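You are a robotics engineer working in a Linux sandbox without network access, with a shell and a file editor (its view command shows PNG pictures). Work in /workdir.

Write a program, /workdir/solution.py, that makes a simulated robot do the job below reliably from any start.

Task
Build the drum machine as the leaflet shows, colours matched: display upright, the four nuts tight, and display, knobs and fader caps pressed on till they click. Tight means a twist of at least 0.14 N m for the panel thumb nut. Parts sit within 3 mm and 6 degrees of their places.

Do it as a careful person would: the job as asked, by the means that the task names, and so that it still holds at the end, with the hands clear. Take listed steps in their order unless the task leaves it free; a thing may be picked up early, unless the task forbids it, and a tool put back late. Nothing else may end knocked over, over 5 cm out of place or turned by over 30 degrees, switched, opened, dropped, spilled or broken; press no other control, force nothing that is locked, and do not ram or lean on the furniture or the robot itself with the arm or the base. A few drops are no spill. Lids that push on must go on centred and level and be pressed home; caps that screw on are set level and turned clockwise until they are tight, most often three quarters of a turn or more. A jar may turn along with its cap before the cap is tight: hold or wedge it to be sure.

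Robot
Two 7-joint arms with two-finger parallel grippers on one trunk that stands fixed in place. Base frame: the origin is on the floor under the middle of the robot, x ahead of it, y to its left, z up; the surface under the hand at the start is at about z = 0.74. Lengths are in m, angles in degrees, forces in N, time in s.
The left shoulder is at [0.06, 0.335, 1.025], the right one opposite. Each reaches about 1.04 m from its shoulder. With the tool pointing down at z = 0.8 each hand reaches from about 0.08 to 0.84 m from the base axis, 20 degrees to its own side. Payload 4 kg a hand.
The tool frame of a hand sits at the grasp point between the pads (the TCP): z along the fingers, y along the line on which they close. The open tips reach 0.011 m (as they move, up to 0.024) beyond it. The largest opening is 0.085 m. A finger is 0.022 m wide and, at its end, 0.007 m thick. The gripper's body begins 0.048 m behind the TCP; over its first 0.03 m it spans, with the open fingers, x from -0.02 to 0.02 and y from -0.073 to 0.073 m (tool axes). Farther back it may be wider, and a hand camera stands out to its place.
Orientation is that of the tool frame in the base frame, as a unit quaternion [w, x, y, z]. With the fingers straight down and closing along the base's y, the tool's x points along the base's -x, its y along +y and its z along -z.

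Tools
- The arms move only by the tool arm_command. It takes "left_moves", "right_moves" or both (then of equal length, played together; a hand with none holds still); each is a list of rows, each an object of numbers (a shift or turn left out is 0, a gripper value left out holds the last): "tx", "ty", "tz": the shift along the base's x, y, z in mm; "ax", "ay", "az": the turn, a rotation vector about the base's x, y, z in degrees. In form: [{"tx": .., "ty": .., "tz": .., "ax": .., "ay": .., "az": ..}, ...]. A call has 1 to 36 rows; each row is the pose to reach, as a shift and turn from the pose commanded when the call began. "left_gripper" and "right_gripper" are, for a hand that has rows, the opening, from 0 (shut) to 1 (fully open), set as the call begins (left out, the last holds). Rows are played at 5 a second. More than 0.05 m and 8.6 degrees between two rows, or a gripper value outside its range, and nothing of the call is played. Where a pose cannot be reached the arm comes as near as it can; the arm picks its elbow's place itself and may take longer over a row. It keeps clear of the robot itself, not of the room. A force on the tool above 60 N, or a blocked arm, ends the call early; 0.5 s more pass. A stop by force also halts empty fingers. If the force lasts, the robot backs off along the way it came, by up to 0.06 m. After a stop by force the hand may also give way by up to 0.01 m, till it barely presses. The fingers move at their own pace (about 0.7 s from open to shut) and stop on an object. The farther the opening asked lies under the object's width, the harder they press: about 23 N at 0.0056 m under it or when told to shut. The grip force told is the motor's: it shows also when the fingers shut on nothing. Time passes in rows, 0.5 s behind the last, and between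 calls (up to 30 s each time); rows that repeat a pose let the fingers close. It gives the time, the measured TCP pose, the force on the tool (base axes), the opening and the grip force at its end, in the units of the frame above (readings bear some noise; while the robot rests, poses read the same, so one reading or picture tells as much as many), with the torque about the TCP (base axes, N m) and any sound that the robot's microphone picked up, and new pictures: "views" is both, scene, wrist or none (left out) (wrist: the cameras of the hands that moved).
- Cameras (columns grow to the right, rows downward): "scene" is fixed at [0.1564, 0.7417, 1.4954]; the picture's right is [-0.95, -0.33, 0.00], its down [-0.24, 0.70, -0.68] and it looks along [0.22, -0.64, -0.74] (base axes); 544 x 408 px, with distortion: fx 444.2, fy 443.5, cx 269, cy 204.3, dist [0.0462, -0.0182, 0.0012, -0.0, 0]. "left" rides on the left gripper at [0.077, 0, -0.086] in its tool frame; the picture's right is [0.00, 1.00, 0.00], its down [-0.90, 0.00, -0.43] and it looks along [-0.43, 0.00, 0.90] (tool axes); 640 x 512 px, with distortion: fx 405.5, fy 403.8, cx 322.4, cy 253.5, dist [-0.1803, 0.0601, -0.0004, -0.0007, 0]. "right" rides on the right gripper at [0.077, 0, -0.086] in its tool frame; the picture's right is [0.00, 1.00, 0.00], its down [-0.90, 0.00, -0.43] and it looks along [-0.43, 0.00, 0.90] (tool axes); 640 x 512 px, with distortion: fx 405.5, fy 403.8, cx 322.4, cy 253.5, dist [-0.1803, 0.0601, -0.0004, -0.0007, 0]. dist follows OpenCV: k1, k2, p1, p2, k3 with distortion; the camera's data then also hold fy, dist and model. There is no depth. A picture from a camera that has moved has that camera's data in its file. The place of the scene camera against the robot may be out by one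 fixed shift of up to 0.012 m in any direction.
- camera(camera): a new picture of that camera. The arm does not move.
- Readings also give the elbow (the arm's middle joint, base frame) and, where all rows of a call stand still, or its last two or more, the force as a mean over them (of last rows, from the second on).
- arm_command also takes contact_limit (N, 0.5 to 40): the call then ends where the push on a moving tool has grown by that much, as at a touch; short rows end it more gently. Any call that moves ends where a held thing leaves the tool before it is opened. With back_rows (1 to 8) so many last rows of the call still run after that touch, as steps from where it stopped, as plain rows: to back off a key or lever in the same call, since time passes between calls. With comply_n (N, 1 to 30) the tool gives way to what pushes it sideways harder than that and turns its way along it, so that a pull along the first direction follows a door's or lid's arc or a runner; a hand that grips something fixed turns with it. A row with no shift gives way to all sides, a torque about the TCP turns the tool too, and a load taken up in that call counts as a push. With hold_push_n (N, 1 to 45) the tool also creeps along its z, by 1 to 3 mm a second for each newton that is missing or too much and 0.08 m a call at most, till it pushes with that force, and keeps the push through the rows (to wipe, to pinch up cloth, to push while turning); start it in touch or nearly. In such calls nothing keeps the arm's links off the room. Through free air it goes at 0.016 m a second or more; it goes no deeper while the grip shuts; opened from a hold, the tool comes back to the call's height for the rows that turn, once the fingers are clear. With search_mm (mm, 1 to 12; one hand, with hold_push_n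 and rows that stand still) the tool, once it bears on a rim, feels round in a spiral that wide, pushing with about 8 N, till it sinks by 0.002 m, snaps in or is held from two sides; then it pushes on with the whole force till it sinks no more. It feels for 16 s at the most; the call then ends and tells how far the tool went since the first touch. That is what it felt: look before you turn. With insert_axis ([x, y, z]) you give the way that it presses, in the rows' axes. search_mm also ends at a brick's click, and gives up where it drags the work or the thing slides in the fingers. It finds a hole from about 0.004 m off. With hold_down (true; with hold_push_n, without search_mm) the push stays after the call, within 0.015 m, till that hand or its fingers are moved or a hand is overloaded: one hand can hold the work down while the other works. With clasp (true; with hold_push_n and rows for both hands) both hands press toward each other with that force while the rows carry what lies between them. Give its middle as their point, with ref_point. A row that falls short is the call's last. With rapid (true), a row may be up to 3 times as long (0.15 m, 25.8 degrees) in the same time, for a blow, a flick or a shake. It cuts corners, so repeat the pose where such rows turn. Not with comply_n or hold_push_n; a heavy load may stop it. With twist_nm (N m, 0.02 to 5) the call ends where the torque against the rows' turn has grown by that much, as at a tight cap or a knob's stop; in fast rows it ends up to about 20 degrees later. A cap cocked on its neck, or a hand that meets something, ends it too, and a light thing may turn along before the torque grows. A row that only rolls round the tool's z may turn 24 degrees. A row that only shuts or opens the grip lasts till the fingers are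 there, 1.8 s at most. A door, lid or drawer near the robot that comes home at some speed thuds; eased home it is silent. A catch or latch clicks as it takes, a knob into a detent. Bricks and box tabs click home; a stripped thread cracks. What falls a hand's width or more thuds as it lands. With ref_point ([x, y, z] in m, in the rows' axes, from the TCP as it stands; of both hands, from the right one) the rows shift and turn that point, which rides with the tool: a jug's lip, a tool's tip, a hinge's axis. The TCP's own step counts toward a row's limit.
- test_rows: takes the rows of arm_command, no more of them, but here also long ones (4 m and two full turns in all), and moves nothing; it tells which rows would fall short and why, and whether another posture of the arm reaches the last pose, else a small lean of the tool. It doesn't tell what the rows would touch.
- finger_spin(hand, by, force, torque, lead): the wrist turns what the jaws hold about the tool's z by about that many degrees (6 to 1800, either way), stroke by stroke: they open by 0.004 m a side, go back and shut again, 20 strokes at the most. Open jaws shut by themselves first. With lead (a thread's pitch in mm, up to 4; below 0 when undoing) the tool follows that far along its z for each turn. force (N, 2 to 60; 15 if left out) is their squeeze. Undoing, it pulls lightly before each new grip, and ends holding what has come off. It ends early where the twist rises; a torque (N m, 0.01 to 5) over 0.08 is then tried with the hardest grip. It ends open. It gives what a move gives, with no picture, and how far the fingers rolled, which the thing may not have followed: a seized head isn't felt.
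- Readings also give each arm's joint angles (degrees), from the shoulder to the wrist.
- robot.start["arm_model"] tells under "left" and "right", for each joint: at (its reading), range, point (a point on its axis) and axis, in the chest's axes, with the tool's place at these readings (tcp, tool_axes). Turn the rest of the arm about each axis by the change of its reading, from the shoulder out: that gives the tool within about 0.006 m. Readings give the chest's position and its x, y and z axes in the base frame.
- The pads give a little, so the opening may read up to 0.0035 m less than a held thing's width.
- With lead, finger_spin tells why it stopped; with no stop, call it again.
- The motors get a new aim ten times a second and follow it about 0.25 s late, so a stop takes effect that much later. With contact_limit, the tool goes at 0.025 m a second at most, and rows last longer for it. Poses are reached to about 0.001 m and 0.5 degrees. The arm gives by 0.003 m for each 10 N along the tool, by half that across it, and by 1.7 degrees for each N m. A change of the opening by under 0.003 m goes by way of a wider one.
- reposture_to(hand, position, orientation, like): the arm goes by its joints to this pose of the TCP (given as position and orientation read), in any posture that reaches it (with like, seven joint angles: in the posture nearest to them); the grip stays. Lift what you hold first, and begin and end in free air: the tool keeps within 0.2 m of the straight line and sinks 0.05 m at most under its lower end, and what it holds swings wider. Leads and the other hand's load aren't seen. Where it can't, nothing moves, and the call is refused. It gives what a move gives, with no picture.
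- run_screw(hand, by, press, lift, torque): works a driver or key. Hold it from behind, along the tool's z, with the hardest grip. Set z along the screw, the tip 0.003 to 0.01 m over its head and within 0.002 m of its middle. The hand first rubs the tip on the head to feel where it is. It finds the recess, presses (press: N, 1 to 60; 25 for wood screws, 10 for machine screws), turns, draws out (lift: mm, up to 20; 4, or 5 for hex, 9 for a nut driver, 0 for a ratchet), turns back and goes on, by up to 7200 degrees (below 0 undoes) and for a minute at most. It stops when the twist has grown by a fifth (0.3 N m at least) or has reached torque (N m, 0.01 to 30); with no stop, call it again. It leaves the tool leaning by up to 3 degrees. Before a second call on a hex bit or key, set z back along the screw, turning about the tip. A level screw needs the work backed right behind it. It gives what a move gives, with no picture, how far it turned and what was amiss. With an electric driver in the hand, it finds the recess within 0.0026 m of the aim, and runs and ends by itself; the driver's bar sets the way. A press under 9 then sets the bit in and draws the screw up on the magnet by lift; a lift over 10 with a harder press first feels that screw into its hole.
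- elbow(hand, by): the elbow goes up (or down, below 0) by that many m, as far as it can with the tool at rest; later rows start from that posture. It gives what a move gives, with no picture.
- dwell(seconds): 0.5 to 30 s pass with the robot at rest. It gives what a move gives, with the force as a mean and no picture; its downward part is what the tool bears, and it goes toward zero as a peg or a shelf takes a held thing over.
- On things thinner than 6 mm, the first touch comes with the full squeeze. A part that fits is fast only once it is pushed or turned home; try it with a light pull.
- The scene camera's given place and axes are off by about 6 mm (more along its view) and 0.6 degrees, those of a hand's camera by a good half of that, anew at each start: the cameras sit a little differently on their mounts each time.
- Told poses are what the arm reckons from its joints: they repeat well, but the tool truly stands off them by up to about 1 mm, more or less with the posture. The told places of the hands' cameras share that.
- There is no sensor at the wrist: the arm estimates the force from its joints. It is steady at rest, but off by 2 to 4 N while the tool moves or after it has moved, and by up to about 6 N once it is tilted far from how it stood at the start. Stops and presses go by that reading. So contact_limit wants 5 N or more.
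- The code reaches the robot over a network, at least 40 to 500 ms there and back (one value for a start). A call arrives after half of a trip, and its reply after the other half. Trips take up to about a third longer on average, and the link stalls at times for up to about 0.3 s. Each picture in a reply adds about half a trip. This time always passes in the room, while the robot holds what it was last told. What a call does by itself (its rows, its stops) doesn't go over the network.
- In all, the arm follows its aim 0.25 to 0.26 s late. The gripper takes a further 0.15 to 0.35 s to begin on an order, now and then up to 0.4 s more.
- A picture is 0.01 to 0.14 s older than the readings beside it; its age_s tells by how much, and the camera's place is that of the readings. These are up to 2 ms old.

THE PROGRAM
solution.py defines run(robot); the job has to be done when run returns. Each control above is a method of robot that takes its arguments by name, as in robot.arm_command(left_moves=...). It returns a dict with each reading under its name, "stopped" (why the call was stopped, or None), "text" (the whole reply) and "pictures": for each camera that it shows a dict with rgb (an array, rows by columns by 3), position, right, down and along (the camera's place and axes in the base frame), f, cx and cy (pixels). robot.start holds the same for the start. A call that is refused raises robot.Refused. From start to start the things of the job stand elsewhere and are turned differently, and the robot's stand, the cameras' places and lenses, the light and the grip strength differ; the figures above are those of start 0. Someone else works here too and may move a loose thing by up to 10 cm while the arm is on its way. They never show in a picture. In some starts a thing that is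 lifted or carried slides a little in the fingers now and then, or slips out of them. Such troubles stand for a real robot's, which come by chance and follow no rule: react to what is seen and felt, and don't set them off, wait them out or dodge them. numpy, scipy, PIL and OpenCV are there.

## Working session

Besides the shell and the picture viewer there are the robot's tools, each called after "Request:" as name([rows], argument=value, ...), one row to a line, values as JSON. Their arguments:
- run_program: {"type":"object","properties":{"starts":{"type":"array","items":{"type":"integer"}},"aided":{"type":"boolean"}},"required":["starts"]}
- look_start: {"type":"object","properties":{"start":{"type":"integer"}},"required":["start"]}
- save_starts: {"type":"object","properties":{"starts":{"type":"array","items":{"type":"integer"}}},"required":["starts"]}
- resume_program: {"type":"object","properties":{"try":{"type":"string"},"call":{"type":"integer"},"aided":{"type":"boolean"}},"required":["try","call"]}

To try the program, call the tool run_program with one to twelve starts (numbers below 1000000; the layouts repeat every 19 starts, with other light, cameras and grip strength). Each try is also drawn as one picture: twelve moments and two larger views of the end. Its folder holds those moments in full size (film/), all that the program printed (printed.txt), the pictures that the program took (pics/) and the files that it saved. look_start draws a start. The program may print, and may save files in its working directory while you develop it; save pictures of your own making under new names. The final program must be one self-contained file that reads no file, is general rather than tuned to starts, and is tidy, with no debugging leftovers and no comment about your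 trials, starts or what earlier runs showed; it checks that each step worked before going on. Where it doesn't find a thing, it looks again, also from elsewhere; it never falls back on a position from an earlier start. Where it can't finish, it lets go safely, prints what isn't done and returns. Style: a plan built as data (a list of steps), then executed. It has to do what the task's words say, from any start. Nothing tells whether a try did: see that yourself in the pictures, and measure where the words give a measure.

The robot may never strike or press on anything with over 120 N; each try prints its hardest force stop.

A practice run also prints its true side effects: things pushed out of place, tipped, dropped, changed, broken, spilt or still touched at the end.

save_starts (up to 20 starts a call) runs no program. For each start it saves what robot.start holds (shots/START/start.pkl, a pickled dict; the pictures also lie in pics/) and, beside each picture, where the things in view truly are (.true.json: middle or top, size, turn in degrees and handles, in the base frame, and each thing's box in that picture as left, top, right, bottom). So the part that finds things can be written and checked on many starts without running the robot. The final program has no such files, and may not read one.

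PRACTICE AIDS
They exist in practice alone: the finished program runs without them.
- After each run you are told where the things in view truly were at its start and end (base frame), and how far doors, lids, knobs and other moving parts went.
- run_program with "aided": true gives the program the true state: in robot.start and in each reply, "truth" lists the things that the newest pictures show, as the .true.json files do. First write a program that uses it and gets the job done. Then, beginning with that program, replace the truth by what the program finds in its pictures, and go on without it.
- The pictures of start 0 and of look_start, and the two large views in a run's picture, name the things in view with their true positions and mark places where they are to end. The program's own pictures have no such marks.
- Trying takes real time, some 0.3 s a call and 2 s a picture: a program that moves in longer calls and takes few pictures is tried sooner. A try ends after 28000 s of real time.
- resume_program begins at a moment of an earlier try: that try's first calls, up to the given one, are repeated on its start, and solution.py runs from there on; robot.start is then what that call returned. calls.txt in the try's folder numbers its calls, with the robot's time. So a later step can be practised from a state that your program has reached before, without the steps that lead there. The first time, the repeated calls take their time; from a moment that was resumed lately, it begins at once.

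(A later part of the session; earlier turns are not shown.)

```bash
cd /workdir; cat src/70_grips.py src/90_plan.py src/26_kit.py
```

```text
# ---------------------------------------------------------------- choosing hand and grip

STANDOFF, HOVER = 0.05, 0.032       # how far off the hand looks before it takes a thing, and before it seats one
SPARE, TIGHT_SPARE = 0.008, 0.0045  # how much wider than the thing the jaws stand
LEAST_ROOM, LONGEST_DROP, STEEPEST = 0.0008, 0.0045, 56
HOLDS = [(depth * MM, slide * MM) for depth in (5, 3, 1.5) for slide in (0, 3, -3, 6, -6)]


@dataclass(eq=False)
class Grip:
    pose: np.ndarray        # of the tool, in the thing's frame
    width: float            # between the jaws when they hold
    span: float             # of all that they have to pass
    cost: float = 0.0

    def holds_at(self, width):
        return max(0.0012, self.width - 0.003) < width < self.span + 0.002


@dataclass
class Visit:
    """The hand at one pose."""
    cost: float
    opening: float
    roll: float


@dataclass
class Move:
    thing: Thing
    arm: Arm
    grip: Grip
    take: Visit
    give: Visit
    goal: np.ndarray
    seating: bool

    @property
    def cost(self):
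        rolling = abs(self.take.roll - self.arm.joints[6]) + abs(self.give.roll - self.take.roll)
        return self.grip.cost + self.take.cost + self.give.cost + rolling / 300


@cache
def square_grips(kind):
    """The grips from straight above, with which a thing can go into its place."""
    best = next(iter(kind.grips.values()))
    return [Grip(frame(turn(Z, spin) @ DOWN, np.array(kind.tips) * MM + Z * (tip_reach(width) + lift)), width, width,
                 600 * lift + (width != best))
            for spin, width in kind.grips.items() for lift in ((0, 0.0025) if kind in SMALL_KINDS else (0,))]


@cache
def slanted_holds(kind):
    """Ways to hold a small part and lay it flat: the tool's rotation in its frame, the width, and its rotation as it then lies."""
    jaws = [(turn(Z, spin) @ DOWN, width) for spin, width in kind.grips.items()]
    jaws += [(turn(X, side) @ DOWN, kind.size[2]) for side in (-90, 90)]
    found = []
    for (base, width), quarter in itertools.product(jaws, range(0, 360, 90)):
        lying = DOWN @ turn(Y, quarter) @ base.T
        if lying[2, 2] > -0.5:
            found += [(base @ turn(Y, lean - quarter), width, lying) for lean in np.arange(-52.5, 53, 7.5)]
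    return found


def lean_of(tool):
    return 180 - tilt(tool)


class Planner:
    """Plans the way of one thing to its place, by way of stops on the mat where no single grip will do."""

    def __init__(self, rig, thing, shunned=(), reserved=()):
        self.rig, self.thing, self.kind = rig, thing, thing.kind
        self.shunned, self.reserved = shunned, reserved
        self.relief, self.rooms, self.visits = Relief(rig.bench, thing), {}, {}

    def room(self, tool, grip):
        """How much the jaws can stand wider than the thing on the way to this pose, or None."""
        if self.relief.clearance(tool, grip.width) > LEAST_ROOM:
            for spare in (SPARE + 0.006, SPARE, TIGHT_SPARE):
                if all(self.relief.clearance(tool @ shift(z=-back), grip.span + spare) > LEAST_ROOM for back in (0, 0.012, 0.028)):
                    return spare
        return None

    def judge(self, arm, tool, grip, back, key):
        poses = tool, tool @ shift(z=-back), shift(z=HOVER) @ tool
        if lean_of(tool) > STEEPEST or not all(map(arm.reaches, poses)):
            return None
        if key not in self.rooms:
            self.rooms[key] = self.room(tool, grip)
        spare = self.rooms[key]
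        postures = [arm.posture(pose, 3) for pose in poses] if spare else [None]
        if any(joints is None for joints in postures):
            return None
        cost = 0.5 * (spare <= SPARE) + (spare < SPARE) + 2 * (not all(map(arm.is_plain, postures))) + 0.4 * (arm in self.rig.parked)
        cost += 25 * max(0.0, abs(arm.stretch(tool) - 0.49) - 0.19)
        cost += 3 * sum(np.less(gap(tool, other), (0.008, 25)).all() for other in self.shunned)
        return Visit(cost, grip.span + min(spare, SPARE), postures[0][6])

    def visit(self, arm, tool, grip, back):
        """What it takes to bring the hand to this pose from that far back, or None if that can't be done."""
        key = (np.round(tool, 4) + 0.0).tobytes(), grip.width, grip.span
        if (arm, key) not in self.visits:
            self.visits[arm, key] = self.judge(arm, tool, grip, back, key)
        return self.visits[arm, key]

    def direct(self, pose, seat):
        """The easiest move from this pose right into the seat, or None."""
        goals = [seat @ frame(turn(Z, spin)) for spin in self.kind.turns or range(0, 360, 30)]
        moves = []
        for arm, grip in itertools.product(self.rig.arms, square_grips(self.kind)):
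            take = self.visit(arm, pose @ grip.pose, grip, STANDOFF)
            for goal in goals if take else ():
                give = self.visit(arm, goal @ shift(z=self.kind.rest) @ grip.pose, grip, HOVER)
                if give:
                    moves.append(Move(self.thing, arm, grip, take, give, goal, True))
        return min(moves, key=lambda move: move.cost, default=None)

    @cached_property
    def spots(self):
        """Free places on the mat; the roomy ones near the part and near the robot's middle come first."""
        bench = self.rig.bench
        points = lattice(*AREA, 0.004) + Z * bench.mat.pose[2, 3]
        relief = Relief(bench, self.thing, self.reserved)
        bare = np.abs(relief.under(points, relief.close) - points[..., 2]) < 0.0005
        room = 0.004 * cv2.distanceTransform(bare.astype(np.uint8), cv2.DIST_L2, 5)
        wanted = (self.thing.place + 2 * np.array([0.40, 0.0, points[0, 0, 2]])) / 3
        merit = np.where(room > 0.024, 12 * np.minimum(room, 0.045) - np.linalg.norm(points - wanted, axis=-1), -np.inf)
        found = []
        while len(found) < 6 and merit.max() > -np.inf:
            found.append(points.reshape(-1, 3)[merit.argmax()])
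            merit[np.linalg.norm(points - found[-1], axis=-1) < 0.07] = -np.inf
        return found

    def slanted_grips(self, rot, width, lying):
        """Grips in this direction, the deepest first, each with the part's pose over the spot where it is let go."""
        corners = self.kind.shape.corners
        across = corners @ rot[:, 1]
        centre = self.kind.core + rot[:, 1] * ((across.max() + across.min()) / 2 - self.kind.core @ rot[:, 1])
        laid = frame(lying, -lying @ self.kind.middle)
        foot = carry(laid, corners)[:, 2].min()
        for depth, slide in HOLDS:
            grip = Grip(frame(rot, centre + rot @ [slide, 0, depth - tip_reach(width)]), width, np.ptp(across))
            tips = carry(laid @ grip.pose, finger_skins(round(width / MM))[0])[:, 2].min()
            drop = max(0.0005, foot - tips + 1.5 * LEAST_ROOM)
            if drop < LONGEST_DROP:
                yield grip, shift(z=drop - foot) @ laid

    def detours(self, pose, upright=False):
        """Moves that take the part from this pose to a free spot, the gentlest first."""
        def hardship(hold):
            rot, width, lying = hold
            taken = pose[:3, :3] @ rot
            if lean_of(taken) > STEEPEST or abs(taken[2, 1]) > 0.5 or (upright and lying[2, 2] < 0.5):
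                return np.inf
            return max(lean_of(taken), lean_of(lying @ rot)) / 30 + 4 * abs(taken[2, 1]) + 0.5 * (abs(rot[2, 1]) + 1 - lying[2, 2])

        for hold in sorted((hold for hold in slanted_holds(self.kind) if hardship(hold) < np.inf), key=hardship):
            for grip, laid in self.slanted_grips(*hold):
                takes = [(arm, self.visit(arm, pose @ grip.pose, grip, STANDOFF)) for arm in self.rig.arms]
                takes = [(arm, take) for arm, take in takes if take and take.cost < 3]
                for spot in self.spots if takes else ():
                    goals = [frame(turn(Z, yaw), spot) @ laid for yaw in range(0, 360, 30)]
                    moves = [Move(self.thing, arm, grip, take, self.visit(arm, goal @ grip.pose, grip, STANDOFF), goal, False)
                             for (arm, take), goal in itertools.product(takes, goals)]
                    yield from sorted((move for move in moves if move.give), key=lambda move: move.cost)[:1 if upright else 2]
                if takes:
                    break

    def first_move(self, pose, seat, stops):
        if not stops:
            return self.direct(pose, seat)
        for move in itertools.islice(self.detours(pose, stops == 1), 14):
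            if self.first_move(move.goal, seat, stops - 1):
                return move
        return None

    def next_move(self, seat):
        """The first move of the way to the seat with the fewest stops, or None."""
        ways = (self.first_move(self.thing.pose, seat, stops) for stops in range(3 if self.kind in SMALL_KINDS else 1))
        return next(filter(None, ways), None)


# ---------------------------------------------------------------- the plan

TRIES = 6


class Step:
    def __init__(self, title, action, *details):
        self.title, self.action, self.details = title, action, details


def mounting(title, seat, fastening=None):
    steps = [Step(f"put {title} in place", Builder.fit, seat)]
    return steps + ([Step(f"secure {title}", fastening, seat)] if fastening else [])


def make_plan():
    """The steps of the leaflet, after those that get to know the bench."""
    plan = [Step("survey the bench", Builder.survey)]
    plan += [Step(f"calibrate the {hand} camera", Builder.tune_camera, hand) for hand in reversed(HANDS)]
    plan += [Step("spot the small parts", Builder.take_stock),
             Step("bring the case within reach", Builder.draw_case_near),
             Step("find the front of the case", Builder.tell_front)]
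    plan += mounting("the board", Seat(BOARD, GREEN, CASE, (0, 0, BOARD_IN_CASE)), Builder.bed_down)
    for (row, y), (colour, x) in itertools.product(PAD_ROWS.items(), PAD_COLUMNS.items()):
        plan += mounting(f"the {row} {COLOUR_NAMES[colour]} pad", Seat(PAD, colour, BOARD, (x, y, 0)))
    plan += mounting("the display", Seat(DISPLAY, BLACK, BOARD, (*HEADER, 0)), Builder.click_home)
    plan += mounting("the panel", Seat(PANEL, CREAM, CASE, (0, 0, PANEL_IN_CASE)), Builder.bed_down)
    for name, at in POSTS.items():
        plan += mounting(f"the {name} nut", Seat(NUT, YELLOW, PANEL, (*at, 0)), Builder.tighten)
    for colour, at in SHAFTS.items():
        plan += mounting(f"the {COLOUR_NAMES[colour]} knob", Seat(KNOB, colour, PANEL, (*at, 0)), Builder.click_home)
    for name, at in LEVERS.items():
        plan += mounting(f"the {name} fader cap", Seat(CAP, BLACK, PANEL, (*at, 0)), Builder.click_home)
    return plan


def perform(builder, step):
    """Tries a step till it has worked; tells whether it has."""
    for _ in range(TRIES):
        try:
            builder.empty_hands()
            step.action(builder, *step.details)
            return True
        except Setback as setback:
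            print(f"{step.title}: {setback}")
    return False


def run(robot):
    builder, plan = Builder(robot), make_plan()
    left = list(itertools.dropwhile(partial(perform, builder), plan))
    builder.withdraw()
    print("Not done: " + "; ".join(step.title for step in left) if left else "The drum machine is built.")


# ---------------------------------------------------------------- the kit, in mm
# Axes as in the leaflet's view from above: x to the right, y to the rear, z up.
# Board and panel have their origin in the middle of the top face, the rest in the middle of the foot.

POSTS = {"rear left": (-112, 72), "front left": (-112, -72), "front right": (112, -72), "rear right": (112, 72)}
PAD_COLUMNS = {RED: -72, ORANGE: -28, YELLOW: 16}
PAD_ROWS = {"rear": -6, "front": -50}
STEMS = [(x, y) for y in PAD_ROWS.values() for x in PAD_COLUMNS.values()]
SHAFTS = {RED: (-74, 46), YELLOW: (-40, 46), GREEN: (-6, 46), BLUE: (28, 46)}
HEADER = (69, 46)
LEVERS = {"left": (47, -40), "middle": (68, -12), "right": (89, -28)}
BOARD_IN_CASE, PANEL_IN_CASE = 14, 29
NAME_ON_CASE = (-108, -28, -85, 16)     # from x, to x, y and z of the lettering on the front wall
THREAD_PITCH = 0.5


def peg(outline, tip, bottom, shoulder, top):
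    return [Solid(outline, bottom, shoulder), Solid(outline, shoulder, top, tip)]


def case_shape():
    solids = [Solid(oblong(9, 171.8, x, 0), 0, 24.8) for x in (-130.4, 130.4)]
    solids += [Solid(oblong(250, 3, 0, y), 0, 26) for y in (-83.5, 83.5)]
    solids += [Solid(oblong(3, 164, x, 0), 0, 26) for x in (-123.5, 123.5)]
    solids += [Solid(oblong(246, 166), 0, 6.7, plain=True)]
    for x, y in POSTS.values():
        solids += [Solid(circle(11, x, y, 6), 6, 12, plain=True)] + peg(circle(5.2, x, y), circle(3.2, x, y), 12, 37.8, 40.1)
    return Shape(solids, [(oblong(243.8, 163.8), 6.8, 1)], spacing=2)


def board_shape():
    solids = [Solid(oblong(240, 160), -2, 0), Solid(oblong(22, 7, *HEADER), 0, 6)]
    solids += [Solid(oblong(16, 7, x, 21), 0, 2) for x in (-60, -20, 20)]
    for at in STEMS:
        solids += peg(oblong(13, 13, *at), oblong(9.2, 9.2, *at), 0, 4.5, 8.4)
    for at in SHAFTS.values():
        solids += [Solid(oblong(13.8, 13.8, *at), 0, 7)] + peg(circle(5.8, *at), circle(3.6, *at), 7, 24, 27.8)
    for x, y in LEVERS.values():
        solids += [Solid(oblong(8.8, 55.8, x, -28), 0, 7.8), Solid(oblong(2.8, 5.8, x, y), 7.8, 23.2)]
    return Shape(solids, [(circle(6, *at), 0, 1) for at in POSTS.values()], spacing=2.5)


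def panel_shape():
    solids = [Solid(oblong(250, 170), -3, 0)]
    for x in (-112, 112):
        solids += [Solid(oblong(8, 68, x, 0), 21, 29, plain=True)]
        solids += [Solid(oblong(8, 8, x, y), 0, 21, plain=True) for y in (-30, 30)]
    marks = [circle(5.2, *at) for at in POSTS.values()] + [oblong(28.1, 28.1, *at) for at in STEMS]
    marks += [circle(d, *at) for at in SHAFTS.values() for d in (9, 21.2, 25.8)]
    marks += [oblong(38.4, 24.4, *HEADER)] + [oblong(5.4, 47.5, x, -28) for x, _ in LEVERS.values()]
    return Shape(solids, [(m, 0, 1) for m in marks], spacing=2.5)


@dataclass
class Sign:
    """Two patches (mm) on a part's top or underside, and by how much the first is lighter, or redder, than the second."""
    inner: np.ndarray
    outer: np.ndarray
    z: float
    contrast: float
    redness: bool = False


def dots(width, depth, x=0.0, y=0.0):
    return np.array(list(itertools.product(np.linspace(-0.5, 0.5, 13), np.linspace(-0.5, 0.5, 7)))) * [width, depth] + [x, y]


@dataclass(eq=False)
class Kind:
    name: str
    shape: Shape
    colours: tuple
    grips: dict = None      # the tool's turn about the part's z: the width between the jaws there; the best first
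    tips: tuple = None      # where the finger tips hold it when it is put in place, in mm
    turns: tuple = (0,)     # the turns under which it looks and fits the same; None if it is round
    rest: float = 0.0       # how far over its seat the hand brings it without force
    push: float = 0.0       # the force that makes it click
    thumb: tuple = None     # where it may be pressed from above, in mm
    signs: tuple = ()

    @cached_property
    def middle(self):
        return (self.shape.corners.max(0) + self.shape.corners.min(0)) / 2

    @cached_property
    def size(self):
        return np.ptp(self.shape.corners, axis=0)

    @cached_property
    def core(self):
        """The middle of its largest piece."""
        return max(self.shape.solids, key=lambda solid: np.ptp(solid.corners, axis=0).prod()).centre


def all_round(width):
    return dict.fromkeys(range(0, 360, 15), width)


def rails(x, length, top):
    return Kind("rails", Shape([Solid(oblong(11, length, at, 0), top - 12, top) for at in (-x, x)], spacing=20), (WOOD,))


MAT_HEIGHT = 0.0087
MAT = Kind("mat", Shape([Solid(oblong(846, 328), -8.7, 0)], spacing=5), (BLUE_MAT,))
CASE = Kind("case", case_shape(), (BLACK, OTHER, ORANGE), grips={0: 0.003, 180: 0.003}, tips=(0, -83.5, 14))
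BOARD = Kind("board", board_shape(), (GREEN,), grips={90: 0.057, 270: 0.057}, tips=(-6, -6, 1.5), thumb=(-6, -6, 0))
PANEL = Kind("panel", panel_shape(), (CREAM,), grips={90: 0.016, 270: 0.016}, tips=(-6, -6, -4), rest=0.012, thumb=(0, 25, 0))
RAILS = {BOARD: rails(70, 146, -2), PANEL: rails(95, 158, -3)}
PAD = Kind(
    "pad", Shape([Solid(oblong(31.2, 31.2), 0, 2.5)] + peg(oblong(25.9, 25.9), oblong(22.4, 22.4), 2.5, 17.2, 20.7), spacing=1.2),
    (RED, ORANGE, YELLOW), grips=dict.fromkeys((0, 90, 180, 270), 0.026), tips=(0, 0, 8), turns=(0, 90, 180, 270), rest=0.0008)
DISPLAY = Kind(
    "display", Shape([Solid(oblong(35.5, 21.8), 0, 9), Solid(oblong(35.5, 21.8), 9, 17.2)],
                     [(oblong(30.2, 2.5, 0, -8), 17.2, 1), (oblong(22.6, 7.6), 0, -1)], spacing=1),
    (BLACK,), grips={0: 0.022, 180: 0.022, 90: 0.036, 270: 0.036}, tips=(0, 0, 5), rest=0.0036, push=16, thumb=(0, 0, 17.2),
    signs=(Sign(dots(26, 1, 0, -8), dots(26, 1, 0, 8.5), 17.2, 0.6), Sign(dots(22, 9, 0, 1), dots(30, 0, 0, 9.7), 17.2, 0.15, True),
           Sign(dots(22, 9), dots(30, 0, 0, 9.7), 0, 0, True)))
NUT = Kind(
    "nut", Shape([Solid(circle(11.7), 0, 4), Solid(circle(19.5), 4, 12.8)], [(circle(5.4), 12.8, 1), (circle(5.4), 0, -1)], spacing=0.8),
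    (YELLOW,), grips=all_round(0.019), tips=(0, 0, 3.5), turns=None, rest=0.0025,
    signs=(Sign(circle(2.5), circle(9), 12.8, -0.5), Sign(circle(2.5), circle(8.5), 0, -0.5)))
KNOB = Kind(
    "knob", Shape([Solid(circle(17.5), 0, 16.6), Solid(circle(15.4), 16.6, 18.1)], spacing=0.8),
    (RED, YELLOW, GREEN, BLUE), grips=all_round(0.018), tips=(0, 0, 5), turns=None, rest=0.0015, push=13, thumb=(0, 0, 18.1),
    signs=(Sign(circle(3), circle(11), 18.1, 0), Sign(circle(3), circle(12), 0, -0.4)))
CAP = Kind(
    "fader cap", Shape([Solid(oblong(11.6, 19.6), 0, 15)], [(oblong(11, 2), 15, 1)], spacing=0.8),
    (BLACK,), grips={0: 0.020, 180: 0.020, 90: 0.012, 270: 0.012}, tips=(0, 0, 4), turns=(0, 180), rest=0.0012, push=15,
    thumb=(0, 0, 15),
    signs=(Sign(dots(8, 0.6), np.r_[dots(8, 2, 0, -5), dots(8, 2, 0, 5)], 15, 0.5),))
SMALL_KINDS = (PAD, DISPLAY, NUT, KNOB, CAP)


@dataclass(eq=False)
class Thing:
    kind: Kind              # None for a patch of colour that has not been looked at closely
    pose: np.ndarray
    colour: int = OTHER
    breadth: float = 0.0
    fitted: bool = False    # it is in its place
    home: bool = False      # and has clicked, or is tight

    @property
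    def place(self):
        return carry(self.pose, self.kind.middle) if self.kind else self.pose[:3, 3]

    def covers(self, points, eye, solids=None):
        """Which points this thing hides from the eye."""
        back = inverse(self.pose)
        return self.kind.shape.hidden(carry(back, points), carry(back, eye), solids)

    def spans(self, points, margin=0.0):
        """Which points lie within its outline from above."""
        return (np.abs(carry(inverse(level(self.pose)), points)[..., :2]) < self.kind.size[:2] / 2 + margin).all(-1)


# ---------------------------------------------------------------- the gripper, in its tool frame

STROKE = 0.085


def tip_reach(width):
    """How far the finger tips stand beyond the TCP at this opening."""
    return 0.0237 - 0.0572 + np.sqrt(0.0572 ** 2 - (width / 2 - 0.007) ** 2)


def finger_shape(width):
    tip, half = tip_reach(width) / MM, width / 2 / MM
    solids = []
    for side in (-1, 1):
        pad = side * (half + 3.3)
        solids += peg(oblong(22, 6.6, 0, pad), oblong(18, 6.6, 0, pad), tip - 37.5, tip - 2.5, tip)
        solids += [Solid(oblong(15, 7, 0, side * (half + 10.1)), tip - 42, tip - 6.5, plain=True),
                   Solid(oblong(38, 75, 0, side * 40), tip - 95, tip - 38, oblong(28, 24, 0, side * (half + 12.5)), plain=True)]
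    return Shape(solids, spacing=1)


HAND_BODY = [Solid(oblong(40, 146), -78, -48), Solid(circle(76, corners=12), -125, -78), Solid(oblong(25, 40, -40.5, 0), -122, -80),
             Solid(oblong(62, 46, 66, 0), -115, -80), Solid(oblong(128, 96, 16, 0), -180, -125), Solid(circle(92, corners=12), -310, -180)]


def skin(solids, spacing):
    """Points all over these solids."""
    found = []
    for solid in solids:
        low, high = solid.corners.min(0), solid.corners.max(0)
        axes = [np.linspace(a, b, 2 + int((b - a) / spacing)) for a, b in zip(low, high)]
        points = np.stack(np.meshgrid(*axes), -1).reshape(-1, 3)
        depth = solid.depth(points)
        found += [solid.corners, points[(depth > -1e-6) & (depth < spacing / 2)]]
    return np.concatenate(found)


BODY_SKIN = skin(HAND_BODY, 0.014)


@cache
def finger_skins(millimetres):
    """Close points on the finger ends, and wider ones on the links and the hand behind them."""
    solids = finger_shape(millimetres * MM).solids
    return skin(solids[:3] + solids[4:7], 0.0035), np.r_[skin([solids[3], solids[7]], 0.014), BODY_SKIN]
```

```bash
cd /workdir; cat src/30_camera.py src/40_bench.py
```

```text
# ---------------------------------------------------------------- pictures and model fitting

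class View:
    """One picture of a hand camera, with the camera's place and the fingers that stand in it."""

    def __init__(self, picture, arm):
        self.arm, self.rgb = arm, picture["rgb"]
        self.lens = np.array([[picture["f"], 0, picture["cx"]], [0, picture["fy"], picture["cy"]], [0, 0, 1]])
        self.dist = np.array(picture["dist"], float)
        self.told = camera_frame(picture)
        self.tool = self.told @ inverse(arm.mount)
        self.fingers = finger_shape(arm.width)
        self.tone = cv2.GaussianBlur(16 * np.sqrt(self.rgb.astype(np.float32) + 4), (0, 0), 0.6)

    @property
    def pose(self):
        return self.told @ self.arm.mount_error

    @property
    def eye(self):
        return self.pose[:3, 3]

    @cached_property
    def clear(self):
        """The pixels that the gripper leaves free."""
        mask = np.ones(self.rgb.shape[:2], np.uint8)
        for solid in self.fingers.solids:
            ends = carry(inverse(self.pose) @ self.tool, solid.corners)
            points = (ends[:, None, None] + (ends[None] - ends[:, None])[:, :, None] * np.linspace(0, 1, 9)[:, None]).reshape(-1, 3)
            points = points[np.linalg.norm(points[:, :2], axis=1) < 1.5 * points[:, 2]]
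            cv2.fillConvexPoly(mask, cv2.convexHull(self.pixels(points).round().astype(np.int32)), 0)
        return cv2.erode(mask, np.ones((9, 9), np.uint8)) > 0

    @cached_property
    def balanced(self):
        return balance(self.rgb, self.clear, self.arm.cast)

    @cached_property
    def labels(self):
        return label_colours(*self.balanced) * self.clear

    def refresh(self):
        """Drops what was worked out before the camera was calibrated."""
        for name in ("clear", "balanced", "labels"):
            vars(self).pop(name, None)

    def pixels(self, points):
        """Pixels of points that are given in the camera's frame."""
        x, y = np.moveaxis(points[..., :2] / np.maximum(points[..., 2:], 1e-3), -1, 0)
        k1, k2, p1, p2, k3 = self.dist
        r = x * x + y * y
        gain = 1 + r * (k1 + r * (k2 + r * k3))
        bent = np.stack([x * gain + 2 * p1 * x * y + p2 * (r + 2 * x * x), y * gain + p1 * (r + 2 * y * y) + 2 * p2 * x * y], -1)
        return bent * self.lens.diagonal()[:2] + self.lens[:2, 2]

    def project(self, points):
        return self.pixels(carry(inverse(self.pose), points))

    def rays(self, pixels):
        flat = cv2.undistortPointsIter(np.asarray(pixels, float).reshape(-1, 1, 2), self.lens, self.dist, None, None,
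                                       (cv2.TERM_CRITERIA_COUNT, 20, 0))[:, 0]
        return unit(np.c_[flat, np.ones(len(flat))]) @ self.pose[:3, :3].T

    def on_level(self, pixels, z):
        rays = self.rays(pixels)
        return self.eye + rays * (z - self.eye[2]) / np.minimum(rays[:, 2:], -1e-3)

    def in_frame(self, pixels, margin=4):
        size = np.array(self.rgb.shape[1::-1])
        return ((pixels > margin) & (pixels < size - 1 - margin)).all(-1)

    def shows(self, points):
        """Which points lie in the picture and not behind a finger."""
        to_tool = inverse(self.tool)
        return self.in_frame(self.project(points)) & ~self.fingers.hidden(carry(to_tool, points), carry(to_tool, self.eye))

    def labels_at(self, points):
        seen = carry(inverse(self.pose), points)
        pixels = self.pixels(seen)
        inside = self.in_frame(pixels, 1) & (seen[..., 2] > 0.02)
        column, row = np.moveaxis(np.where(inside[..., None], pixels, 0).round().astype(int), -1, 0)
        return self.labels[row, column] * inside

    def sample(self, image, pixels):
        pixels = pixels.astype(np.float32)
        return cv2.remap(image, pixels[..., 0], pixels[..., 1], cv2.INTER_CUBIC, borderMode=cv2.BORDER_REPLICATE)

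    def edges(self, shape, pose, reach, cover=()):
        """Where the picture has edges within `reach` pixels of those of the posed shape."""
        index, outline = shape.visible(carry(inverse(pose), self.eye))
        points = carry(pose, shape.points[index])
        keep = self.in_frame(self.project(points)) if shape is self.fingers else self.shows(points)
        for thing in cover:
            keep &= ~thing.covers(points, self.eye)
        index, outline, points = index[keep], outline[keep], points[keep]
        if not len(index):
            return Edges(self, np.zeros((0, 3)), np.zeros((0, 2)), np.zeros((0, 2)), np.zeros(0), outline)
        pixels = self.project(points)
        along = unit(self.project(points + 1e-4 * shape.along[index] @ pose[:3, :3].T) - pixels)
        across = along[:, ::-1] * [-1, 1]
        steps = np.arange(-reach - 1, reach + 1.01, 0.5)
        line = pixels[:, None] + steps[:, None] * across[:, None]
        profile = sum(self.sample(self.tone, line + k * along[:, None]) for k in (-1, 0, 1)) / 3
        slope = np.linalg.norm(profile[:, 2:] - profile[:, :-2], axis=2)
        before, here, after, steps = slope[:, :-2], slope[:, 1:-1], slope[:, 2:], steps[2:-2]
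        merit = np.where((here >= before) & (here > after), np.minimum(here, 25) * np.exp(-(steps / reach) ** 2), 0)
        best = np.arange(len(index)), merit.argmax(1)
        weight = np.clip((here[best] - 4) / 12, 0, 1) * (merit[best] > 0)
        fine = 0.25 * (before - after)[best] / np.minimum((before - 2 * here + after)[best], -1e-6)
        offset = np.where(weight > 0, steps[best[1]] + fine, 0)
        return Edges(self, shape.points[index], pixels + offset[:, None] * across, across, weight, outline)


@dataclass
class Edges:
    view: View
    points: np.ndarray
    found: np.ndarray
    across: np.ndarray
    weight: np.ndarray
    outline: np.ndarray

    def misses(self, pose, camera=None):
        seen = carry(inverse(self.view.pose if camera is None else camera) @ pose, self.points)
        return ((self.view.pixels(seen) - self.found) * self.across).sum(1)


def camera_frame(picture):
    u, _, vt = np.linalg.svd(np.c_[picture["right"], picture["down"], picture["along"]])
    return frame(u @ vt, picture["position"])


def robust_step(misses, weight, scale, stiffness, drift=0.0):
    """One Gauss-Newton step that discounts outliers; `stiffness` pulls `drift` back to zero."""
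    count = len(stiffness)
    start = misses(np.zeros(count))
    slopes = np.stack([(misses(probe) - start) / 1e-5 for probe in 1e-5 * np.eye(count)], 1)
    step = np.zeros(count)
    for _ in range(4):
        weighted = slopes.T * (weight / (1 + ((start + slopes @ step) / scale) ** 2))
        step = -np.linalg.solve(weighted @ slopes + np.diag(stiffness), weighted @ start + stiffness * drift)
    return step


FREE = np.array([1e4, 1e4, 1e4, 200, 200, 200])
FLAT = np.array([1e4, 1e4, 1e12, 1e10, 1e10, 200])
LEVEL = np.array([1e4, 1e4, 1e4, 1e10, 1e10, 200])
BETWEEN_JAWS = np.array([1e4, 1e4, 1e4, 1e10, 200, 1e10])


def track(views, shape, pose, reaches=(4, 3, 2, 1.5), stiffness=FREE, cover=(), pivot=None):
    """Fits the shape's edges to the pictures; gives the pose and the share of its edges that were found there.

    The stiffness holds along the axes of `pivot`, or else along the shape's own. `cover` are things that may hide it.
    """
    lever = np.eye(4) if pivot is None else inverse(pose) @ pivot

    def moved(step):
        return nudge(pose @ lever, step) @ inverse(lever)

    for reach in reaches:
        found = [view.edges(shape, pose, reach, cover) for view in views]
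        weight = np.concatenate([e.weight for e in found])
        if weight.sum() < 8:
            return pose, 0.0
        pose = moved(robust_step(lambda step: np.concatenate([e.misses(moved(step)) for e in found]), weight, reach / 3, stiffness))
    misses = np.concatenate([e.misses(pose) for e in found])
    return pose, float(np.mean(weight * np.exp(-0.5 * (misses / 0.7) ** 2)))


def calibrate(arm, views, shape, poses):
    """Finds how the hand's camera truly sits on its mount, from its own fingers and one thing seen from several sides.

    `poses` are the fits of that thing in the single pictures. Gives its pose in all of them together.
    """
    stiffness = np.r_[[5e3] * 3, [2e3] * 3, FREE, [2e8] * 3, [5e5] * 3]
    pose, slack = poses[0], np.zeros(6)
    things = [view.edges(shape, own, 1.5) for view, own in zip(views, poses)]
    for count, reach in enumerate((16, 12, 8, 5, 3, 2, 1.5, 1.5)):
        if count > 3:
            things = [view.edges(shape, pose, reach) for view in views]
        fingers = [view.edges(view.fingers, nudge(view.tool, slack), reach) for view in views]

        def misses(step):
            error, moved = nudge(arm.mount_error, step[:6]), nudge(pose, step[6:12])
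            return np.concatenate([e.misses(moved, e.view.told @ error) for e in things] +
                                  [e.misses(nudge(e.view.tool, slack + step[12:]), e.view.told @ error) for e in fingers])

        weight = np.concatenate([e.weight for e in things] + [e.weight * e.outline for e in fingers])
        drift = np.r_[twist_of(arm.mount_error), np.zeros(6), slack]
        step = robust_step(misses, weight, reach / 3, stiffness, drift)
        arm.mount_error, pose, slack = nudge(arm.mount_error, step[:6]), nudge(pose, step[6:12]), slack + step[12:]
    return pose


# ---------------------------------------------------------------- what is known of the bench

AREA = np.array([[0.10, -0.75], [1.00, 0.85]])
WIDE_FIT = (14, 10, 7, 5, 3, 2, 1.5)


def lattice(low, high, step):
    """Points (rows along x, columns along y) that cover a rectangle, at height 0."""
    xs, ys = (np.arange(a, b, step) for a, b in zip(low, high))
    return np.stack(np.broadcast_arrays(xs[:, None], ys[None], 0.0), -1)


def disc(diameter):
    return cv2.getStructuringElement(cv2.MORPH_ELLIPSE, (int(diameter) | 1,) * 2)


def cleaned(mask, close=1, trim=1):
    mask = cv2.morphologyEx(mask.astype(np.uint8), cv2.MORPH_CLOSE, disc(close))
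    return cv2.morphologyEx(mask, cv2.MORPH_OPEN, disc(trim)) > 0


def patches(mask):
    """The connected patches of a mask, the largest first."""
    count, names, stats, _ = cv2.connectedComponentsWithStats(mask.astype(np.uint8), connectivity=4)
    return [names == k for k in 1 + np.argsort(-stats[1:, cv2.CC_STAT_AREA])]


def tally(points, readings):
    """For each point, in how many pictures it has each label."""
    votes = np.zeros(points.shape[:-1] + (len(LABELS),), np.float32)
    for labels in readings:
        votes += labels[..., None] == LABELS
    votes[..., UNSEEN] = 0.1
    return votes


def rectangle(points, z):
    """The pose (x along the long side, pointing to the robot's right) and the sides of the rectangle round the points."""
    corners = cv2.boxPoints(cv2.minAreaRect((points[:, :2] / MM).astype(np.float32))) * MM
    long, short = sorted((corners[1] - corners[0], corners[2] - corners[1]), key=lambda side: -side @ side)
    yaw = np.degrees(np.arctan2(long[1], long[0])) % 180 - 180
    return frame(turn(Z, yaw), (*corners.mean(0), z)), np.linalg.norm([long, short], axis=1)


class Bench:
    STEP = 0.003

    def __init__(self):
        self.table = 0.74
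        self.mat, self.ends, self.clutter = None, None, None
        self.large, self.rests, self.parts = {}, {}, []

    def overview(self, views):
        points = lattice(*AREA, self.STEP) + Z * (self.table + 0.008)
        return points, tally(points, (view.labels_at(points) for view in views))

    def find_table(self, views):
        """Finds the mat, the table's edges, and where other large things stand on the table."""
        points, votes = self.overview(views)
        labels = votes.argmax(-1)
        found = patches(cleaned(labels == BLUE_MAT, 1, 2))
        if not found:
            raise Setback("the mat is not in sight")
        pose, _ = rectangle(points[found[0]], self.table + MAT_HEIGHT)
        self.mat = Thing(MAT, track(views, MAT.shape, pose, WIDE_FIT[1:], FLAT)[0])
        inside = carry(inverse(self.mat.pose), points)[..., :2]
        half = MAT.size[:2] / 2
        self.ends = np.zeros((2, 2))
        for axis, (side, sign) in itertools.product((0, 1), enumerate((-1, 1))):
            beyond = sign * inside[..., axis] - half[axis]
            band = (np.abs(inside[..., 1 - axis]) < half[1 - axis]) & (beyond > 0.006) & (labels != UNSEEN)
            strip = (beyond[band] / self.STEP).astype(int)
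            bare = np.flatnonzero(np.bincount(strip, labels[band] == BLACK, 1) > 0.6 * np.bincount(strip, None, 1))
            self.ends[side, axis] = sign * (half[axis] + (bare[0] * self.STEP if len(bare) else 1.0))
        other = (votes[..., WOOD] < 0.5 * votes.sum(-1)) & self.on_table(points, 0.01) & ~self.mat.spans(points, 0.012)
        self.clutter = cleaned(cleaned(other, 1, 3), 7, 17)

    def on_table(self, points, margin=0.0):
        inside = carry(inverse(self.mat.pose), points)[..., :2]
        return ((inside > self.ends[0] + margin) & (inside < self.ends[1] - margin)).all(-1)

    def is_cluttered(self, points):
        cells = np.clip(((points[..., :2] - AREA[0]) / self.STEP).round().astype(int), 0, np.array(self.clutter.shape) - 1)
        return self.clutter[cells[..., 0], cells[..., 1]]

    def find_large(self, kind, views):
        """Finds case, board or panel by colour and size, and by its edges how it lies."""
        points, votes = self.overview(views)
        mask = (votes[..., kind.colours].sum(-1) > 0.4 * votes.sum(-1)) & self.on_table(points, 0.005) & self.mat.spans(points, 0.1)
        thing = self.large.get(kind)
        if kind is CASE:
            z, yaws, stiffness = self.mat.pose[2, 3], (0,), FLAT
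        else:
            z, yaws, stiffness = thing.pose[2, 3] if thing else self.mat.pose[2, 3] + 0.015, (0, 180), FREE
        starts = [thing.pose] if thing else []
        for patch in patches(cleaned(mask, 13 if kind is PANEL else 5, 13))[:3]:
            pose, sides = rectangle(points[patch], z)
            if np.abs(sides - kind.size[:2]).max() < 0.06:
                starts += [pose @ frame(turn(Z, yaw), (x, y, 0)) for x, y, yaw in itertools.product((0, -0.007, 0.007), (0, -0.007, 0.007), yaws)]
        best, score = None, 0.33
        for pose in starts:
            view = max(views, key=lambda view: view.shows(carry(pose, kind.shape.points[::20])).sum())
            if score < 0.6:
                fit = track([view], kind.shape, pose, WIDE_FIT[1:], stiffness, self.near(thing) if thing else ())
                best, score = fit if fit[1] > score else (best, score)
        if best is None:
            raise Setback(f"the {kind.name} is not in sight")
        if thing is None:
            self.large[kind] = Thing(kind, best)
            self.rests.update({kind: Thing(RAILS[kind], level(best))} if kind in RAILS else {})
        elif kind is CASE and gap(best, thing.pose)[1] > 90:
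            self.relocate(thing, best @ frame(turn(Z, 180)))
        else:
            self.relocate(thing, level(best) if thing.fitted else best)

    def known(self, without=None):
        return [thing for thing in [*self.large.values(), *self.parts] if thing.kind and thing is not without]

    def near(self, thing):
        """The known things that may stand before this one in a picture."""
        return [other for other in self.known(thing) if other.spans(thing.place, 0.04) or (thing.kind and thing.spans(other.place, 0.04))]

    @property
    def assembly(self):
        """The case and what has been fitted to it."""
        return [thing for thing in self.known() if thing.fitted or thing.kind is CASE]

    @property
    def deck(self):
        """The uppermost of case, board and panel in the assembly."""
        return max((thing for thing in self.assembly if thing.kind not in SMALL_KINDS), key=lambda thing: thing.pose[2, 3])

    @property
    def ceiling(self):
        """The height of the tallest thing on the mat."""
        return max([self.table + 0.053] + [carry(thing.pose, thing.kind.shape.corners)[:, 2].max() for thing in self.assembly])

    def relocate(self, thing, pose):
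        """Gives the thing a new pose; what is joined to it goes along."""
        change = pose @ inverse(thing.pose)
        for other in self.assembly if thing in self.assembly else [thing]:
            other.pose = change @ other.pose

    def floor(self, points, margin=0.0):
        """The height of the flat thing that a small part would lie on at these points."""
        heights = np.where(self.mat.spans(points, margin), self.mat.pose[2, 3], self.table)
        for thing in self.large.values():
            heights = np.where(thing.spans(points, margin), np.maximum(heights, thing.pose[2, 3]), heights)
        return heights

    def evidence(self, view, points, without=None):
        """The labels at these points, with all plain ground as BLUE_MAT and all that is accounted for as UNSEEN."""
        flat = points.reshape(-1, 3)
        labels = view.labels_at(flat)

        def sunk(points, z):
            return points + (points - view.eye) * ((z - points[:, 2]) / (points[:, 2] - view.eye[2]))[:, None]

        labels[labels == WOOD] = BLUE_MAT
        labels[(labels <= BLACK) & ~self.on_table(sunk(flat, self.table), 0.002)] = UNSEEN
        for thing in self.known(without):
            index = np.flatnonzero((labels != BLUE_MAT) & (labels != UNSEEN) & thing.spans(flat, 0.05))
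            here, shape = flat[index], thing.kind.shape
            ground = sunk(here, self.floor(here) + 0.0003)
            if thing.kind in RAILS:
                plain = np.isin(labels[index], thing.kind.colours + (OTHER,))
                labels[index[plain & thing.covers(sunk(here, self.table), view.eye)]] = BLUE_MAT
                covered = thing.covers(sunk(here, thing.pose[2, 3] - 0.0004), view.eye, shape.solids[1:] + shape.marks)
                covered &= thing.pose[2, 3] > ground[:, 2] - 0.004
                covered |= thing.covers(ground, view.eye, shape.solids[1:])
            else:
                covered = thing.covers(ground, view.eye)
            if thing.kind is CASE:
                covered &= np.isin(labels[index], CASE.colours + (CREAM,)) | thing.spans(here, -0.005)
            labels[index[covered]] = UNSEEN
        return labels.reshape(points.shape[:-1])

    def spot_parts(self, views, low, high, step):
        """Notes each patch of colour in this rectangle that nothing known accounts for."""
        points = lattice(low, high, step)
        points[..., 2] = self.floor(points) + 0.009
        votes = tally(points, (self.evidence(view, points) for view in views))
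        seen = votes[..., OTHER:].sum(-1)
        raised = (votes[..., BLUE_MAT] < 0.5 * seen) & self.on_table(points, -0.008) & ~self.is_cluttered(points)
        raised &= self.mat.spans(points, 0.16)
        colours = np.where(votes[..., RED:].sum(-1) >= 0.3 * seen, RED + votes[..., RED:].argmax(-1), BLACK)

        def judged(part):
            cell = tuple(((part.place[:2] - low) / step).round().astype(int))
            return all(5 <= k < size - 5 for k, size in zip(cell, seen.shape)) and seen[cell] > 0

        self.parts = [part for part in self.parts if part.kind or not judged(part)]
        for colour in range(BLACK, BLUE + 1):
            for patch in patches(cleaned(raised & (colours == colour), 0.002 / step, 0.007 / step)):
                breadth = np.sqrt(patch.sum()) * step
                share = votes[patch][:, colour].sum() / seen[patch].sum()
                part = Thing(None, shift(*points[patch].mean(0)), colour, breadth)
                long, short = rectangle(points[patch], 0)[1]
                if 0.009 < breadth < 0.07 and long < 3 * short and share > 0.2 and judged(part):
                    self.parts.append(part)
```

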